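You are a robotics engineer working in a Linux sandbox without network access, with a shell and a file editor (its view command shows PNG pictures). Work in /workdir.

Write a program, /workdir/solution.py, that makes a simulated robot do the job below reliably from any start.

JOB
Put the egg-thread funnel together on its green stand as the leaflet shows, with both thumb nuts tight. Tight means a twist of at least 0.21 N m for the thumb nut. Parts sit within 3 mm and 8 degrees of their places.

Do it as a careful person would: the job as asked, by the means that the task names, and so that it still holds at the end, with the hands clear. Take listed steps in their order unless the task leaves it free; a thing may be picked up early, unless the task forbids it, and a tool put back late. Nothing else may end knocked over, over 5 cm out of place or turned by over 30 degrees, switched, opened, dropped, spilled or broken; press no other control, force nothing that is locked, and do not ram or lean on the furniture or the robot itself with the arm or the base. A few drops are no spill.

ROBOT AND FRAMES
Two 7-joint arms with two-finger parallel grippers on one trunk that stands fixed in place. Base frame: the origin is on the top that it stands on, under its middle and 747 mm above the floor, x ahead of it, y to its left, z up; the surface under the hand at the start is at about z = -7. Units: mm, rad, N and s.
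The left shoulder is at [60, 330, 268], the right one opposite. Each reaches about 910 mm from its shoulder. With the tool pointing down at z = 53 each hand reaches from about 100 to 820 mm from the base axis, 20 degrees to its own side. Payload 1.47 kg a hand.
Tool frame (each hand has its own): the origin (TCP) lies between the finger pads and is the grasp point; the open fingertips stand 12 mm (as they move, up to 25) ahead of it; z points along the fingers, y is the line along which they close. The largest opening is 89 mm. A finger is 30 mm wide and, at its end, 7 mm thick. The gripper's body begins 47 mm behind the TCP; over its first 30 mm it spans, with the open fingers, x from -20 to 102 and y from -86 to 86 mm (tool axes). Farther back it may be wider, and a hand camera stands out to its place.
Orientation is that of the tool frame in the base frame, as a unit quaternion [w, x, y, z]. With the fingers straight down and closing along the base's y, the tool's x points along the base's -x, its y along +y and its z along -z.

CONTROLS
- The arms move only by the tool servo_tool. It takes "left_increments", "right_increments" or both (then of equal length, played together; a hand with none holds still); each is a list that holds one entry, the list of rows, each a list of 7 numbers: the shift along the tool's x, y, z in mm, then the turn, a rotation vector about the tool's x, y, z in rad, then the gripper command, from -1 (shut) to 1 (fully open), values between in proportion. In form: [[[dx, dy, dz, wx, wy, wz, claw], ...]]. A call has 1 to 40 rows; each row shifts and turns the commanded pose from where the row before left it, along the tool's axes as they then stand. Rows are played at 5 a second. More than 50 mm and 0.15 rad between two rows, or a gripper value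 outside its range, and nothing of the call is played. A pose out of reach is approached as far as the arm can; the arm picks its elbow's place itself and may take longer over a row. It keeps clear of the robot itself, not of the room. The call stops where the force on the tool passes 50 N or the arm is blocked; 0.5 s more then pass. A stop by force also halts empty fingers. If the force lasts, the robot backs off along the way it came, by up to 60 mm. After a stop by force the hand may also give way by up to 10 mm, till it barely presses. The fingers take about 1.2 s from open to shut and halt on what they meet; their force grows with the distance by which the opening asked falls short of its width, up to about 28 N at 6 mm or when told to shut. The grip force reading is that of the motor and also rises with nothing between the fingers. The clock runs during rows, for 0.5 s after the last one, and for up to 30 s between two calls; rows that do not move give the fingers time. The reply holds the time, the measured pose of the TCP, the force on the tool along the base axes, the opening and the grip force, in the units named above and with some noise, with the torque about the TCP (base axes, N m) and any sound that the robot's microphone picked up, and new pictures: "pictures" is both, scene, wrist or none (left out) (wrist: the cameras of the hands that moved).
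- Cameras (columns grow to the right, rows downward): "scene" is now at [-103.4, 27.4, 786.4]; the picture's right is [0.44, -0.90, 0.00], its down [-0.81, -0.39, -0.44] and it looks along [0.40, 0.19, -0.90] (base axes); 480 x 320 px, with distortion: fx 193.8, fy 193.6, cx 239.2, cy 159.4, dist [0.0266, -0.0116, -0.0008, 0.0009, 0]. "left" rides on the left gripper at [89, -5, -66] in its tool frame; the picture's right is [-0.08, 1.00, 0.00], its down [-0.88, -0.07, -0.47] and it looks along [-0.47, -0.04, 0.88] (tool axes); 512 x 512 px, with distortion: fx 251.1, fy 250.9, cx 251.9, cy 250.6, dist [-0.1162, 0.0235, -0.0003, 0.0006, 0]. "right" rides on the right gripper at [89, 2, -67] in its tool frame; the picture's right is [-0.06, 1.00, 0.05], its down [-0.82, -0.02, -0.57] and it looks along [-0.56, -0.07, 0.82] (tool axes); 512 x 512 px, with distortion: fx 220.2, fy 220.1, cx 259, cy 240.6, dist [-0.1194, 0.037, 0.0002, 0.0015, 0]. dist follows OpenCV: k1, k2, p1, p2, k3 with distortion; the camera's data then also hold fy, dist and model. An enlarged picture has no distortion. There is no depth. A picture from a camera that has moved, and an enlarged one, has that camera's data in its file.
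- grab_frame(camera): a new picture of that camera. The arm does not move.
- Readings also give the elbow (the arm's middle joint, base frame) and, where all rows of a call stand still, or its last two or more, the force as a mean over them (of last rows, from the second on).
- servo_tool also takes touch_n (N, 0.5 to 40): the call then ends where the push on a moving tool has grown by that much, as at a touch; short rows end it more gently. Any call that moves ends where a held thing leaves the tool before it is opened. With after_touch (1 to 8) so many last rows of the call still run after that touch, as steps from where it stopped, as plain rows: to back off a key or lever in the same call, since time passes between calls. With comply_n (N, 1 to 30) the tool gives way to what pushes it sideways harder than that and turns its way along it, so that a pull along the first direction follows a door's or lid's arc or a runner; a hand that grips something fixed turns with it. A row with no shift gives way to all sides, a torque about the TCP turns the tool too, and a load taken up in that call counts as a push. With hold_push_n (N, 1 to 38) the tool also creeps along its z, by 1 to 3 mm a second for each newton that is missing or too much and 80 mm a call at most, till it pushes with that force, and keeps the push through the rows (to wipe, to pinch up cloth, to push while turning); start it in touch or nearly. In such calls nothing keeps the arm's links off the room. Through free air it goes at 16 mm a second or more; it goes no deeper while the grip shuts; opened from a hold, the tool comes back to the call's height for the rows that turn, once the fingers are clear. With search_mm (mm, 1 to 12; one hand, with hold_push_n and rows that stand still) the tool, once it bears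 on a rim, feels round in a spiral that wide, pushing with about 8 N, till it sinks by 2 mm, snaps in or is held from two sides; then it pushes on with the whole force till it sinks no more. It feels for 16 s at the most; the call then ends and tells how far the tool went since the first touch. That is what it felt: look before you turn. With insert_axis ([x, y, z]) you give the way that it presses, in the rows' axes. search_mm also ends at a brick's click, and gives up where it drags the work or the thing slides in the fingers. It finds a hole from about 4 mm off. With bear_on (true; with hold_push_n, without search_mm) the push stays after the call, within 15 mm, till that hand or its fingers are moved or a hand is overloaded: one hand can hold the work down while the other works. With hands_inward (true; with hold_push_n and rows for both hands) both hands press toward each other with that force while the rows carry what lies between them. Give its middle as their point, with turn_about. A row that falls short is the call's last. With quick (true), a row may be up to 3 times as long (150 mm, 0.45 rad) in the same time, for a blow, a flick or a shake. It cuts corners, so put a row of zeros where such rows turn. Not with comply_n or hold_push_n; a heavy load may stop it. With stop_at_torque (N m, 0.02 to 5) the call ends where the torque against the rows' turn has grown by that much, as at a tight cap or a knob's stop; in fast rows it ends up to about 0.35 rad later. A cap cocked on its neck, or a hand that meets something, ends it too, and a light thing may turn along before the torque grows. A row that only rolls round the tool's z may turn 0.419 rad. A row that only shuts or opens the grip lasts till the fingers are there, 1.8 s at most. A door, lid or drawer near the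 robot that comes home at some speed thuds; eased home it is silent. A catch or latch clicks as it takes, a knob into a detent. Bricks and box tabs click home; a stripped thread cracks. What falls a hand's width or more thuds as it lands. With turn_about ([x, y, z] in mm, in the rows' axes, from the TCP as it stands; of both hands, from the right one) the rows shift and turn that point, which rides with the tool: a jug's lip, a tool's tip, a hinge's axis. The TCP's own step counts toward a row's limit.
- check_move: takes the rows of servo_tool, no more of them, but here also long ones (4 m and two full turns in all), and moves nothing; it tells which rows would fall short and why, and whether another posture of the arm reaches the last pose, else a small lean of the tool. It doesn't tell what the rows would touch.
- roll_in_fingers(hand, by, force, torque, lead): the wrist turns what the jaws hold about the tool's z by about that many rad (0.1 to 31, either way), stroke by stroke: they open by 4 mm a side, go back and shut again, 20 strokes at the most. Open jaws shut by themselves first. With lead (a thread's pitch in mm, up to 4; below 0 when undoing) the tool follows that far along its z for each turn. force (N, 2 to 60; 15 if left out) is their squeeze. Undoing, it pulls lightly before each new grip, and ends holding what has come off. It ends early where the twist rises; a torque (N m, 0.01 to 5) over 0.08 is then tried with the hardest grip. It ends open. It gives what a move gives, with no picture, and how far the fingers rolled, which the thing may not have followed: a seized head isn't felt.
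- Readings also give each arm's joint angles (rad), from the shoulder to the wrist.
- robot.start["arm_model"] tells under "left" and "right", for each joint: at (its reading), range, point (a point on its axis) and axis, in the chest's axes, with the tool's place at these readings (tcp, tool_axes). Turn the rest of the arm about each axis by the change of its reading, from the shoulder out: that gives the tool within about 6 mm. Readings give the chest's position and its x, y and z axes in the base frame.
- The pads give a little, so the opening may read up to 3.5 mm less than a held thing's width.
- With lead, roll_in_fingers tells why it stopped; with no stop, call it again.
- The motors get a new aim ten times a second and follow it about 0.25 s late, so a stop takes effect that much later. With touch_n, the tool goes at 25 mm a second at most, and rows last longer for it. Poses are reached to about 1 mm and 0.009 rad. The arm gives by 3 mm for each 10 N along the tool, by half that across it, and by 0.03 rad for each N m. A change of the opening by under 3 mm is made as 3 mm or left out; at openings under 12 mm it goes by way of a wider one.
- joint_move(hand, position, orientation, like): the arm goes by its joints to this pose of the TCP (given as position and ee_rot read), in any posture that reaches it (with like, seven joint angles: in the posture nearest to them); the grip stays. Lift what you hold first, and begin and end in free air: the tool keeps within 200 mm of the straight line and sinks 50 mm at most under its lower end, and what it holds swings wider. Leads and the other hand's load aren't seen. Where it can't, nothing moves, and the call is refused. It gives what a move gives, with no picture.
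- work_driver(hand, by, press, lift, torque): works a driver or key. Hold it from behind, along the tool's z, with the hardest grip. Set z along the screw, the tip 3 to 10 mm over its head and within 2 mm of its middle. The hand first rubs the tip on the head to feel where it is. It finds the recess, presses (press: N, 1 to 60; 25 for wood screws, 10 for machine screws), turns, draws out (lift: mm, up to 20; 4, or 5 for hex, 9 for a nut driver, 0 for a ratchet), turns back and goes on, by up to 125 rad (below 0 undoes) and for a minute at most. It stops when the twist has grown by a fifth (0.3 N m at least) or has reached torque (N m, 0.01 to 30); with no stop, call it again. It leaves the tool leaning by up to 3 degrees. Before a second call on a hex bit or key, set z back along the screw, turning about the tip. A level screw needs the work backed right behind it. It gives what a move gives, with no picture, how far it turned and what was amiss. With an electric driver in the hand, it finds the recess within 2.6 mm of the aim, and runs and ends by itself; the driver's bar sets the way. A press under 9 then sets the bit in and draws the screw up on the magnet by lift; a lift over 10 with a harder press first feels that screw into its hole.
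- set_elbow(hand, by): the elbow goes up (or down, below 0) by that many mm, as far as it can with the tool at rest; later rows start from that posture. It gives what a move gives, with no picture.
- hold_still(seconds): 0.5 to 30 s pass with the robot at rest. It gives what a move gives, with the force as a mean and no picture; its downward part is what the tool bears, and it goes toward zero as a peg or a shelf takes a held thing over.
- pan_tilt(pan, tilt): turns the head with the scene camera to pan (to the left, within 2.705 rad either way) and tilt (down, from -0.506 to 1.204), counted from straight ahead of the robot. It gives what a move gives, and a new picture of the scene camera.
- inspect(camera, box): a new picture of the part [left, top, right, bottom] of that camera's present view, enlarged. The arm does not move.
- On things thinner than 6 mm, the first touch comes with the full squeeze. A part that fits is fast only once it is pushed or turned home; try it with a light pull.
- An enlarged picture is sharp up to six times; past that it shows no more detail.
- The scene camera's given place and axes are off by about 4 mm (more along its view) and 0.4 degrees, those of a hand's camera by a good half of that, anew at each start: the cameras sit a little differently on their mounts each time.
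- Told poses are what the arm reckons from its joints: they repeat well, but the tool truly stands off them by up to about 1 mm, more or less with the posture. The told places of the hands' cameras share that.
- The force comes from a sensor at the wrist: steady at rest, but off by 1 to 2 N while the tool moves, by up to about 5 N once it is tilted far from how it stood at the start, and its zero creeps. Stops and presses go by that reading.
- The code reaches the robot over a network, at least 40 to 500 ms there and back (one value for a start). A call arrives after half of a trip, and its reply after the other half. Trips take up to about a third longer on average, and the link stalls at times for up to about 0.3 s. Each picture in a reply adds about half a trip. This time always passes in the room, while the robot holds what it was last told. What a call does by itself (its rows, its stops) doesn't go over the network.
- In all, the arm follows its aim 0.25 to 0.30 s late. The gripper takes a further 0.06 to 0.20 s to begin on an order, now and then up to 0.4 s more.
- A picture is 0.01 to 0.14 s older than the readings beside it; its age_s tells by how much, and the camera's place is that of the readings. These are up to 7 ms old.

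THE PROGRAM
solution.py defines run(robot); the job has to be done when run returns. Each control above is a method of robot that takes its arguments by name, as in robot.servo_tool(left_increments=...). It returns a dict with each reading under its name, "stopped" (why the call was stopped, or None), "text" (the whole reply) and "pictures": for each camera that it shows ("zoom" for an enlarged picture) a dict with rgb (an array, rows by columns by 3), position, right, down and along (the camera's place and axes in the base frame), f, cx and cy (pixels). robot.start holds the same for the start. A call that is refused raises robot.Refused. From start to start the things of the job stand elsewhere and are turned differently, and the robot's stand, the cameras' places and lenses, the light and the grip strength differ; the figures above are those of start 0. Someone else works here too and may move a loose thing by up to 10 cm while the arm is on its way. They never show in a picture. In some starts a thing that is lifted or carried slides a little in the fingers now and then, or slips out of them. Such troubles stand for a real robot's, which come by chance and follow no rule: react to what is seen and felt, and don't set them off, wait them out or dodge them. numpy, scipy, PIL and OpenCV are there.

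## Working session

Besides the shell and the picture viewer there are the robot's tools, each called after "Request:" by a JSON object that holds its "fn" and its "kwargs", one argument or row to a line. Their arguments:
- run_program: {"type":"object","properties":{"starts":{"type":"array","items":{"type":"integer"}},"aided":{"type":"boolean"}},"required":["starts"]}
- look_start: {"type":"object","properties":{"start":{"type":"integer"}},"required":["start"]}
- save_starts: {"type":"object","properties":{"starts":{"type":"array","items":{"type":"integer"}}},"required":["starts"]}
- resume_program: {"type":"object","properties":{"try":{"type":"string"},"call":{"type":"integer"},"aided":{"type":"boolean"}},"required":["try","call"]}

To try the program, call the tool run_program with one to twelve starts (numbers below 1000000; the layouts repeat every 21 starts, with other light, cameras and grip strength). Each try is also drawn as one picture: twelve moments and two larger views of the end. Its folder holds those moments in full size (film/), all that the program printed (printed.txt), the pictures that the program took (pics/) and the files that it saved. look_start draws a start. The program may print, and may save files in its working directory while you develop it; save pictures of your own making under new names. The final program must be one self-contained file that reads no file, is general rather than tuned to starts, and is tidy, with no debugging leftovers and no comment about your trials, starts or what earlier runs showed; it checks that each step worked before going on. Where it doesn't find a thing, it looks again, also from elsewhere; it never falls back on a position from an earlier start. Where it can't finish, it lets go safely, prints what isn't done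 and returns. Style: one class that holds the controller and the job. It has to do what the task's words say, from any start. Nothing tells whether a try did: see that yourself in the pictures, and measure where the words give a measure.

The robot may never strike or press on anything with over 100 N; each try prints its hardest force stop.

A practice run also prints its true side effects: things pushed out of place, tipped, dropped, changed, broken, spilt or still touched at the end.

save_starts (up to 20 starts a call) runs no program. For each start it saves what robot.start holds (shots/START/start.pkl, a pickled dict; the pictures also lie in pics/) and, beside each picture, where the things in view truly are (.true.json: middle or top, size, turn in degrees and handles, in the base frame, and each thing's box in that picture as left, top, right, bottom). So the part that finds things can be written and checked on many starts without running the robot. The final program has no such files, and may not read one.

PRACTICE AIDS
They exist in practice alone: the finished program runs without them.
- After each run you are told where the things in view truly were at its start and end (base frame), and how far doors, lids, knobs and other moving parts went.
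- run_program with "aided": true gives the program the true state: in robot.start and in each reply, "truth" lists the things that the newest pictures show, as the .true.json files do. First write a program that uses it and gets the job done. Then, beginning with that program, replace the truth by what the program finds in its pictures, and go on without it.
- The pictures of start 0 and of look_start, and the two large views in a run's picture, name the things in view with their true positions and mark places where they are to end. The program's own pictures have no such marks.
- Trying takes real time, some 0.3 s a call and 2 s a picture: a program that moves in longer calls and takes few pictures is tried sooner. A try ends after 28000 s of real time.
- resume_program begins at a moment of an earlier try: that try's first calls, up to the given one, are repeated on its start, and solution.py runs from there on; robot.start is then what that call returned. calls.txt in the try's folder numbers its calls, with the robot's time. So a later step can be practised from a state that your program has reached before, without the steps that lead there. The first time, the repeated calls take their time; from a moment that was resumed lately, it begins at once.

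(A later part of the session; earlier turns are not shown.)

```bash
cd /workdir && ls && wc -l src/*.py && cat src/g_find.py
```

```text
dev
mont.py
pics
runs
shots
solution.py
src
src_ctx3
src_ctx4
src_ctx5
src_ctx6
src_ctx7
start0
sub.py
  171 src/a_geometry.py
  161 src/b_arm.py
    4 src/build.py
  136 src/c_things.py
  136 src/d_sight.py
  157 src/e_fit.py
  289 src/f_motion.py
  193 src/g_find.py
  202 src/h_plan.py
  327 src/i_work.py
    4 src/z_run.py
 1780 total

    # Finding the things

    def of_kind(self, kind):
        return [thing for thing in self.things if thing.kind is kind]

    def screens(self, *but):
        """Everything that may hide something from a camera but what the views themselves know of."""
        return self.solids(*but)[3:]

    def guesses(self, kind, views, area, reach, count):
        """Scores and rough poses for a kind of thing, by its colour.

        The plate rest is guessed from what hides it, and a spout may also hang anywhere on the rack's edge.
        """
        if kind is REST:
            under = [shift(z=area[2, 3] - thing.pose[2, 3]) @ thing.pose
                     for thing in self.of_kind(PLATE) + self.of_kind(GASKET)]
            return [(0.5, shift(*np.mean(under, 0)[:3, 3] - pose[:3, 3]) @ pose @ turn(z=yaw) @ shift(x))
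                    for pose in under for yaw, x in zip(*grid(np.linspace(-0.3, 0.3, 5), (-12, 0, 12)))]
        edge, outward = rim(RACK.shape[0], 7)
        hooks = shift(*(edge + 5.7 * outward).T) @ turn(z=np.arctan2(outward[:, 1], outward[:, 0])) @ HANGING
        return ([guess for rest in kind.rests for guess in search(kind, rest, views, area, reach, count)]
                + [(0.42, rack.pose @ hook) for rack in self.of_kind(RACK) for hook in hooks if kind is SPOUT])

    def candidates(self, kind, views, guesses, slack):
        """A rating and a thing, fitted to the views, for each guess that doesn't end inside the table."""
        scene, rated = self.screens(), []
        for score, pose in guesses:
            thing = make_thing(kind, pose)
            fit([thing], views, scene, slack, np.array([0.5, 0.25, 0.1]) * kind.grain)
            if not self.surveyed or lowest(thing) > self.table[2, 3] - 3.5:
                rated.append((score + 2 * thing.support, thing))
        return rated

    def adopt(self, candidates, count):
        """Adds so many of the best candidates to the known things, but none that is inside another. Returns them."""
        found = []
        for rating, thing in sorted(candidates, key=lambda pair: -pair[0]):
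            core = np.r_[middle(thing) + 2 * UP, 2].reshape(1, 1, 4)
            spine = np.array([(band.x, band.y, (band.z0 + band.z1) / 2, 2) for band in thing.kind.shape])
            alike = [(other.kind.shape, other.pose) for other in self.of_kind(thing.kind)]
            if (len(found) < count and rating > 1 and clearance(core, self.screens()) > 0
                    and clearance(carried(thing.pose, np.vstack([spine, as_balls(thing.kind)])), alike) > -2.5):
                found.append(thing)
                self.things.append(thing)
        return found

    def missing(self, kind):
        return sum(entry is kind for entry in INVENTORY) - len(self.of_kind(kind))

    def prepare(self, views, known):
        """Readies views for a search by colour that leaves the known solids out."""
        for view in views:
            read_colours(view, self.table)
        for shape, pose in known:
            cover(views, shape, pose)

    def identify(self, kinds, views, area, reach=WHOLE_TABLE):
        """Adds to the known things those of these kinds that are missing and that the views show in an area."""
        self.prepare(views, self.screens())
        for kind in filter(self.missing, kinds):
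            guesses = self.guesses(kind, views, area, reach, 4 * self.missing(kind))
            candidates = self.candidates(kind, views, guesses, LOOSE if kind is LEAFLET else LEVEL)
            for thing in self.adopt(candidates, self.missing(kind)):
                cover(views, kind.shape, thing.pose)

    def calibrate(self, views, slack):
        """Finds how the cameras sit on the hands from the things in many views."""
        things = [thing for thing in self.things if thing.kind not in (LEAFLET, REST, SPOUT)]
        errors = fit(things, views, self.screens(*things), slack, (2.5, 1.5, 0.8), mount_slack=np.repeat((2.5, 0.004), 3))
        for hand, arm in self.arms.items():
            arm.mount_error = arm.mount_error @ errors[hand]

    def settle(self, thing, limit=np.inf):
        """Lays a thing on the table in the way of resting that it is nearest to, if it is no farther off than a limit."""
        thing.pose = levelled(thing.kind, thing.pose)
        rest = min(thing.kind.rests, key=lambda rest: norm((self.table @ rest - thing.pose)[2] * (50, 50, 50, 1)))
        pose = thing.pose @ turn(*cross(rest[2, :3], thing.pose[2, :3]))
        pose[2, 3] = rest[2, 3] + self.table[2, 3]
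        if np.abs(placed(pose - thing.pose, skin(thing.kind.shape, 20))[:, 2]).max() < limit:
            thing.pose = pose

    def feel_table(self):
        """Takes the table's level by touching it with the fingertips."""
        for spot in self.free_spots():
            hand = HANDS[int(spot[1, 3] < 0)]
            tool = shift(*spot[:3, 3]) @ turn(y=np.pi) @ shift(z=-fingertip(self.opening(hand)))
            found = self.stance(hand, shift(z=np.linspace(0, HOVER, 4)) @ tool, self.solids())
            if found:
                self.go_to(Move(hand, tool, FLAT, None, None, *found))
                self.arms[hand].way_out = self.arms[hand].aim
                self.slide(hand, shift(z=8) @ tool)
                if not self.slide(hand, shift(z=-8) @ tool, 1.5, touch_n=2):
                    self.table[2, 3] += (self.tool(hand) - tool)[2, 3]
                return self.withdraw(hand)

    def close_ups(self, thing):
        """Views of a thing from close above, by each hand in three turns."""
        views = []
        for hand, yaw in product(HANDS, (-2.1, 0, 2.1)):
            tool = shift(*thing.pose[:3, 3] + 185 * UP) @ turn(z=yaw) @ turn(y=np.pi)
            found = self.stance(hand, np.array([tool, tool]), self.solids())
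            with suppress(RuntimeError):
                if found:
                    self.go_to(Move(hand, tool, FLAT, None, None, *found))
                    views.append(self.look(hand))
        return views

    def take_stock(self):
        """Looks the table over for the things, twice if some don't show, and measures where they are."""
        self.things, self.surveyed, views = [], False, []
        for hand in HANDS:
            self.slide(hand, shift(z=max(345 - self.tool(hand)[2, 3], 0)) @ self.tool(hand), 40)
            self.set_opening(hand, 30)
        self.find_table()
        self.choose_parks()
        self.table[2, 3] = -5
        for _ in range(2):
            if len(self.things) < len(INVENTORY):
                views += self.survey(self.table, 1000)
                self.identify((LEAFLET, STAND, GASKET, FUNNEL, PLATE, RACK, PAN, SIEVE, LID), views, self.table)
                if len(self.things) < 5:
                    raise RuntimeError("too few things were found")
                self.calibrate(views, LEVEL)
                on_table = [thing for thing in self.things if thing.kind.rests[-1] is FLAT]
                self.table[2, 3] = np.median([thing.pose[2, 3] for thing in on_table])
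                self.identify((REST, NUT, SPOUT), views, self.table)
        self.surveyed = True
        self.feel_table()
        for thing in self.things:
            if thing.kind is not LEAFLET:
                self.settle(thing)
        self.calibrate(views + [view for stand in self.of_kind(STAND) for view in self.close_ups(stand)], RESTING)
        return True

    def levels(self, place, radius):
        """Heights over the table of the tops round a place, on which something may have come to lie."""
        rims = [local(place, placed(pose, skin([band], 50)))
                for shape, pose in self.screens() for band in shape if not band.hole]
        return np.array([rim[:, 2].max() for rim in rims if norm(rim[:, :2]).min() < radius and rim[:, 2].max() < 200])

    def leads(self, kind, place, radius, last=()):
        """Places round a place where a thing may be, on the table, on other things or as it last was, the best first."""
        views, reach = self.survey(place, radius), np.minimum(0.85 * radius, WHOLE_TABLE)
        self.prepare(views, self.screens())
        candidates = self.candidates(kind, views, self.guesses(kind, views, place, reach, 8), LEVEL)
        self.prepare(views, [(thing.kind.shape, thing.pose) for thing in self.of_kind(LEAFLET) + self.of_kind(kind)])
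        levels = np.unique(np.round(self.levels(place, radius) / kind.grain)) * kind.grain
        raised = [guess for level, rest in product(levels, kind.rests[:3])
                  for guess in search(kind, rest, views, shift(z=level) @ place, reach, 6)
                  if abs(clearance(carried(guess[1], as_balls(kind)), self.solids())) < kind.grain]
        raised = sorted(raised, key=lambda guess: -guess[0])[:20] + [(0.5, pose) for pose in last]
        candidates += self.candidates(kind, views, raised, LOOSE)
        return [thing for rating, thing in sorted(candidates, key=lambda pair: -pair[0]) if rating > 0.75]

    def find_again(self, kind, pose=None):
        """Looks for a thing round where it was last and then all over, and checks the leads in enlarged views."""
        places = [] if pose is None else [(shift(*pose[:2, 3], self.table[2, 3]), 210, [pose])]
        for place in places + [(self.table, 1000)]:
            leads = self.leads(kind, *place)
            for _ in range(5):
                if leads:
                    near = [norm(middle(lead) - middle(leads[0])) < 25 for lead in leads]
                    spots = self.random.choice(placed(leads[0].pose, skin(kind.shape, 12)), 70)
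                    views = self.tour(spots + 2 * UP, leads[0])
                    thing = best_fit(kind, [lead.pose for lead in compress(leads, near)], views, self.screens(), LOOSE)
                    if kind is NUT:
                        starts = [thing.pose] + tumbles(thing, self.table[2, 3])
                        thing = best_fit(kind, starts, views, self.screens(), LOOSE, enough=1)
                    if self.adopt([(thing.support / 0.47, thing)], 1):
                        return self.settle(thing, 3.5)
                    leads = list(compress(leads, np.logical_not(near)))
        print(f"The {kind.name} wasn't found.")

    def assembly(self):
        return [thing for thing in self.things if thing.seated or thing.kind is STAND]

    def move_assembly(self, change):
        for thing in self.assembly():
            thing.pose = change @ thing.pose

    def find_assembly(self):
        """Looks for the stand round where it was, and takes what sits on it along."""
        assembly, before = self.assembly(), self.of_kind(STAND)[0].pose
        views, known = self.survey(before, 250), self.things
        self.things = [thing for thing in known if not any(thing is part for part in assembly)]
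        self.identify([STAND], views, before, (140, 140))
        found, self.things, self.stand_in_doubt = self.of_kind(STAND), known, False
        for stand in found:
            self.settle(stand)
            reversed_ends = dot(stand.pose[:3, 0], before[:3, 0]) < 0
            self.move_assembly(stand.pose @ turn(z=np.pi * reversed_ends) @ inverse(before))
```

```bash
cd /workdir && cat src/i_work.py
```

```text
    # Measuring at close range

    def can_slide(self, hand, goal):
        """Whether a straight way to the goal is clear for the arm, the hand and its load."""
        arm, way = self.arms[hand], [self.joints(hand)]
        for pose in shift(*np.outer((arm.aim - goal)[:3, 3], np.linspace(0.75, 0, 4))) @ goal:
            way.append(nearest(arm.chain, pose, way[-1]))
            if way[-1] is None or np.abs(way[-1] - way[-2]).max() > 0.5:
                return False
        solids = self.solids()
        gaps = self.gaps(hand, np.array(way[1:]), self.tool_balls(hand), solids, self.body(other_hand(hand)))
        return gaps.min() > 5 and clearance(carried(goal[None], self.tool_balls(hand)), self.columns())[0] > 5

    def side_views(self, hand, aside, thing=None):
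        """Views from both sides of where the hand is, of one thing if that is given."""
        centre, views = self.arms[hand].aim, []
        across = unit(centre[:3, 1] * (1, 1, 0))
        for side in (aside, -aside):
            for goal in shift(*side * across[:2], np.array([0, 40])) @ centre:
                if self.can_slide(hand, goal):
                    self.slide(hand, goal, 25)
                    views.append(self.look(hand, thing))
                    self.slide(hand, centre, 25)
                    break
        return views or [self.look(hand, thing)]

    def lose(self, thing, trouble):
        """Notes that a thing has to be looked for."""
        self.things = [other for other in self.things if other is not thing]
        self.lost.append(thing)
        raise RuntimeError(f"the {thing.kind.name} {trouble}")

    def on_stud(self, thing):
        return thing.kind is NUT and thing.pose[2, 2] > 0.95 and thing.pose[2, 3] - self.table[2, 3] > 100

    def sight(self, hand, thing):
        """Measures where a loose thing lies, if it shows. Tells whether that is about where it was thought to be."""
        kind, centre, before = thing.kind, shift(*middle(thing)), thing.pose
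        slack = LEVEL if self.on_stud(thing) else TIPPING if (0.5, -2)[kind is NUT] < before[2, 2] < 0.999 else RESTING
        x, y, yaw = grid((0, -1, 1), (0, -1, 1), (0, -0.25, 0.25) if before[2, 2] < 0.5 else 0)
        starts = shift(x * kind.grain, y * kind.grain) @ centre @ turn(z=yaw) @ inverse(centre) @ before
        scene = [self.look(hand, thing)], self.screens(thing)
        seen = best_fit(kind, starts, *scene, slack)
        if kind is NUT and not self.on_stud(thing):
            tumbled = best_fit(kind, tumbles(seen, self.table[2, 3]), *scene, TIPPING, enough=1)
            seen = tumbled if tumbled.support > 0.55 and evidence(tumbled) > 1.4 * evidence(seen) else seen
        if seen.shown >= 12:
            if seen.support < 0.38:
                self.lose(thing, "isn't where it was")
            thing.pose = seen.pose
        return norm(placed(thing.pose - before, skin(kind.shape, 20))).max() < 7

    def check_hold(self, hand):
        """Makes sure that the load is still between the fingers. A soft one shows only in the grip's force."""
        arm = self.arms[hand]
        thing, grip = arm.load, arm.load.kind.grip
        thing.pose = self.tool(hand) @ arm.grip
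        excess = self.opening(hand) - (grip.squeezed or grip.width)
        if not -3.5 < excess < 4 or self.readings[hand + "_finger_force"] < 1:
            arm.load = None
            self.set_opening(hand, grip.width + 8)
            self.lose(thing, "isn't in the fingers")

    def sight_load(self, hand):
        """Measures how the load sits in the fingers, where it may have slid."""
        self.check_hold(hand)
        arm, view = self.arms[hand], self.look(hand, self.arms[hand].load)
        kind, tool, view.loads = as_held(arm.load.kind, self.opening(hand)), self.tool(hand), []
        x, z, pitch = grid((0, -0.8, 0.8), (0, 0.8), (0, -0.2, 0.2))
        pivot = tool @ shift(z=fingertip(self.opening(hand)) - 5)
        starts = pivot @ shift(x * kind.grain, 0, z * kind.grain) @ turn(y=pitch) @ inverse(pivot) @ tool @ arm.grip
        seen = best_fit(kind, starts, [view], [], HELD, tool[:3, :3])
        arm.sure = seen.support > 0.5
        if not arm.sure:
            raise RuntimeError(f"the {kind.name} doesn't show well in the fingers")
        change, arm.grip = inverse(arm.grip) @ inverse(tool) @ seen.pose, inverse(tool) @ seen.pose
        if norm(change[:3, 3]) > 3.5 or norm(turn_vector(change)) > 0.07:
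            raise RuntimeError(f"the {kind.name} has slid in the fingers")

    def sight_host(self, host, views):
        """Measures where a part of the assembly is, and with it the whole. Tells whether it was there."""
        seen = make_thing(host.kind, host.pose)
        fit([seen], views, self.screens(host), STANDING, (3, 1.5, 0.8, 0.4))
        there = seen.support > 0.27
        if there:
            self.move_assembly(seen.pose @ inverse(host.pose))
        return there

    def is_home(self, thing, step):
        """Whether a part is where a step puts it. It can't be too deep, so more is forgiven that way."""
        pose = inverse(self.of_kind(step.host)[0].pose @ step.seat) @ thing.pose
        error = middle(make_thing(thing.kind, pose - FLAT))
        aligned = pose[2, 2] > 0.99 and (is_round(thing.kind) or abs(pose[0, 0]) > 0.999)
        return aligned and norm(error[:2]) < 3.3 and -7 < error[2] < 3.3

    def check_seat(self, hand, thing, step):
        """Makes sure that a part sits in its place, if need be by a second look from both sides."""
        host, results = self.of_kind(step.host)[0], []
        on_host = inverse(host.pose) @ thing.pose
        self.sight_host(host, [self.look(hand)])
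        thing.pose = host.pose @ on_host
        for again in (False, True):
            views = self.side_views(hand, 40, thing) if again else [self.look(hand, thing)]
            seen = best_fit(thing.kind, shift(z=np.array([0, 4, 8])) @ thing.pose, views, self.screens(thing), SEATED)
            results += [seen] if seen.support > 0.45 else []
            if results and self.is_home(results[-1], step):
                thing.seated = True
                return
        if not results:
            self.lose(thing, "isn't on its seat")
        thing.pose = results[-1].pose
        raise RuntimeError(f"the {thing.kind.name} doesn't sit right")

    # Handling

    def go_to(self, move):
        """Makes room for an arm's work and takes the arm to where that begins."""
        self.attempt = move.hand, move.pose @ move.hold
        self.park(other_hand(move.hand), self.park_gaps(move.hand, move.joints))
        self.travel(move.hand, move.joints[-1])

    def reach_in(self, hand, tool, thing):
        """Takes a hand gently over the last stretch to a thing."""
        if not self.slide(hand, tool, 4, touch_n=4) and norm((self.tool(hand) - tool)[:3, 3]) > 2.5:
            raise RuntimeError(f"the fingers met something at the {thing.kind.name}")

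    def withdraw(self, hand):
        """Takes a hand back out of where it has reached in."""
        arm = self.arms[hand]
        way_out, arm.way_out = arm.way_out, None
        if way_out is not None:
            self.slide(hand, way_out, 15)

    def pick(self, thing, grasp):
        """Picks a thing up after a look from afar and one from close by, unless it has moved."""
        hand, arm = grasp.hand, self.arms[grasp.hand]
        self.set_opening(hand, grasp.opening)
        self.go_to(grasp)
        arm.way_out = arm.aim
        if not self.sight(hand, thing):
            return
        self.slide(hand, shift(*0.3 * grasp.way) @ thing.pose @ grasp.hold)
        self.sight(hand, thing)
        tool = thing.pose @ grasp.hold
        self.slide(hand, shift(*0.25 * grasp.way) @ tool)
        self.reach_in(hand, tool, thing)
        grip = inverse(self.tool(hand)) @ thing.pose
        grip[1, 3] = inverse(grasp.hold)[1, 3]
        if self.on_stud(thing):
            self.screw(hand, -1, 8)
        self.set_opening(hand, thing.kind.grip.squeezed)
        arm.load, arm.grip, arm.sure, arm.way_out = thing, grip, True, shift(*grasp.way) @ arm.aim
        self.check_hold(hand)
        if not self.slide(hand, shift(*0.2 * grasp.way) @ arm.aim, 6, touch_n=12):
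            self.let_go(hand, grasp.opening)
            raise RuntimeError(f"the {thing.kind.name} doesn't come away")
        self.withdraw(hand)
        self.check_hold(hand)

    def push(self, thing, move, push):
        """Pushes a thing along gently with the fingertips, unless it has moved. It then has to be looked for."""
        hand, arm = move.hand, self.arms[move.hand]
        self.set_opening(hand, move.opening)
        self.go_to(move)
        arm.way_out = arm.aim
        if self.sight(hand, thing):
            tool = thing.pose @ move.hold
            self.slide(hand, shift(*0.3 * move.way) @ tool)
            self.reach_in(hand, tool, thing)
            self.slide(hand, push @ arm.aim, 4, touch_n=4)
            self.slide(hand, shift(z=1.5) @ tool, 8, touch_n=4)
            self.lose(thing, "was pushed out to make room for a grip")

    def let_go(self, hand, opening):
        arm = self.arms[hand]
        arm.load.pose, arm.load = self.tool(hand) @ arm.grip, None
        self.set_opening(hand, opening)

    def lay_down(self, hand, step=None):
        """Lays the load on the table, if possible so that a new grip serves the step."""
        arm = self.arms[hand]
        thing, hold = arm.load, inverse(arm.grip)
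        move = self.laying_down(thing, hand, hold, step) or self.laying_down(thing, hand, hold)
        if not move:
            raise RuntimeError(f"no place to lay the {thing.kind.name} down")
        self.go_to(move)
        self.check_hold(hand)
        arm.way_out = shift(z=40) @ arm.aim
        if self.slide(hand, shift(z=12) @ move.pose @ hold, touch_n=5):
            self.slide(hand, shift(z=-2) @ move.pose @ hold, 2, touch_n=2)
        self.let_go(hand, move.opening)
        self.settle(thing)
        self.withdraw(hand)

    def tighten(self, hand):
        """Turns a snug nut on in small steps. Tells whether the wrist then measures the torque that is wanted."""
        for _ in range(6):
            self.slide(hand, self.arms[hand].aim @ turn(z=0.04))
            if self.readings[hand + "_wrist_torque"][2] > TIGHTENING:
                return True
        return False

    def screw(self, hand, way, thread):
        """Turns a nut down (1) or up (-1) its thread, stroke by stroke. Tells whether it got tight near the end."""
        start, stroke = self.arms[hand].aim, max(self.stroke(hand, self.joints(hand), way), 0.4)
        lead, limit = THREAD_PITCH * stroke / (2 * np.pi), {"stop_at_torque": SNUG} if way > 0 else {}
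        for travel in np.arange(lead, thread + 3 + 2 * way, lead):
            level = shift(z=-way * min(travel, thread)) @ start
            self.set_opening(hand, 0)
            if self.opening(hand) < NUT.grip.width - 4:
                return False
            if not self.slide(hand, level @ turn(z=way * stroke), **limit) and self.tighten(hand):
                return travel > thread / 2
            self.set_opening(hand, NUT.grip.width + 10)
            self.slide(hand, level)
        return False

    def lower(self, move, step, seat):
        """Lowers the load to its seat, and tries a little to each side where it catches on the way."""
        hand, hold, height = move.hand, inverse(self.arms[move.hand].grip), step.entry
        for x, y, yaw in FEELING:
            tool = seat @ shift(x, y) @ turn(z=yaw) @ hold
            if self.slide(hand, shift(z=height + 6) @ tool, 5, touch_n=6):
                self.slide(hand, shift(z=move.way[2] or -1.5) @ tool, 2.5, touch_n=3)
            height = (self.tool(hand) - tool)[2, 3]
            if height < step.drop + 1:
                return
        raise RuntimeError(f"the {step.kind.name} stopped {height:.0f} mm above its seat")

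    def seat(self, move, step):
        """Brings the load over its seat, measures both, lowers it and checks how it sits."""
        hand, arm = move.hand, self.arms[move.hand]
        thing, host = arm.load, self.of_kind(step.host)[0]
        on_host = inverse(host.pose) @ move.pose
        self.go_to(move)
        self.stand_in_doubt = not self.sight_host(host, self.side_views(hand, 30 if is_round(thing.kind) else 70))
        if self.stand_in_doubt:
            raise RuntimeError(f"the {host.kind.name} isn't where it was")
        self.sight_load(hand)
        seat = host.pose @ on_host
        tool = seat @ inverse(arm.grip)
        arm.way_out = shift(z=step.entry + CLEAR) @ tool
        self.lower(move, step, seat)
        fast = True
        if step.kind is NUT:
            self.check_hold(hand)
            fast = self.screw(hand, 1, step.entry)
        self.let_go(hand, move.opening)
        thing.pose, arm.way_out = seat if fast else thing.pose, shift(z=60) @ arm.aim
        self.withdraw(hand)
        if not fast:
            raise RuntimeError(f"the {thing.kind.name} didn't get tight")
        self.check_seat(hand, thing, step)

    # The job

    def recover(self):
        """Gets the hands out of where they were and finds again what has been lost."""
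        for hand, arm in self.arms.items():
            if arm.load:
                self.check_hold(hand)
            self.withdraw(hand)
        if self.stand_in_doubt:
            self.find_assembly()
        while self.lost:
            self.find_again(self.lost[-1].kind, self.lost[-1].pose)
            self.lost.pop()

    def do_step(self, step):
        """Takes a step further from whatever state it is in. Tells whether it is done."""
        self.recover()
        for hand, arm in self.arms.items():
            if arm.load:
                move = arm.sure and self.seating(arm.load, hand, inverse(arm.grip), step)
                if move and self.misgivings(move.pose @ move.hold, hand) < 3:
                    self.seat(move, step)
                    return True
                self.lay_down(hand, step)
        if self.missing(step.host) or all(thing.seated for thing in self.of_kind(step.kind)):
            self.find_again(step.host if self.missing(step.host) else step.kind)
            return False
        loose = [thing for thing in self.of_kind(step.kind) if not thing.seated]
        for thing in loose:
            if step.kind is not NUT and self.is_home(thing, step):
                thing.seated = True
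                return True
        seat = self.of_kind(step.host)[0].pose @ step.seat
        thing = min(loose, key=lambda thing: (norm((thing.pose - seat)[:3, 3]) > 40, thing.tries))
        thing.tries += 1
        grasp = self.plan_grasp(thing, step)
        if grasp:
            self.pick(thing, grasp)
        elif thing.tries > 1:
            self.push(thing, *self.plan_push(thing, 70 * (thing.tries % 2)))
        return False

    def persist(self, work, *arguments, rounds):
        """Repeats a piece of work till it tells that it is done, or for too long. Tells whether it was done."""
        deadline = self.readings["clock"] + PATIENCE
        for _ in range(rounds):
            self.attempt = None
            try:
                if self.readings["clock"] < deadline and work(*arguments):
                    return True
            except (RuntimeError, self.robot.Refused) as trouble:
                print(f"Trying again: {trouble}.")
                self.failures += [] if self.attempt is None else [self.attempt]
        return False

    def leave(self, hand):
        """Puts down what a hand may still hold and takes it clear of the work."""
        self.withdraw(hand)
        if self.arms[hand].load:
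            self.lay_down(hand)
        self.park(hand)
        return True

    def assemble(self):
        """Does the leaflet's steps in their order, and says what is left if one of them fails."""
        steps = list(STEPS)
        if self.persist(self.take_stock, rounds=3):
            while steps and self.persist(self.do_step, steps[0], rounds=40):
                steps.pop(0)
            for hand in sorted(HANDS, key=lambda hand: self.tool(hand)[2, 3]):
                self.persist(self.leave, hand, rounds=3)
        print("Not done: " + ", ".join(step.kind.name for step in steps) if steps else "The funnel is together.")
```

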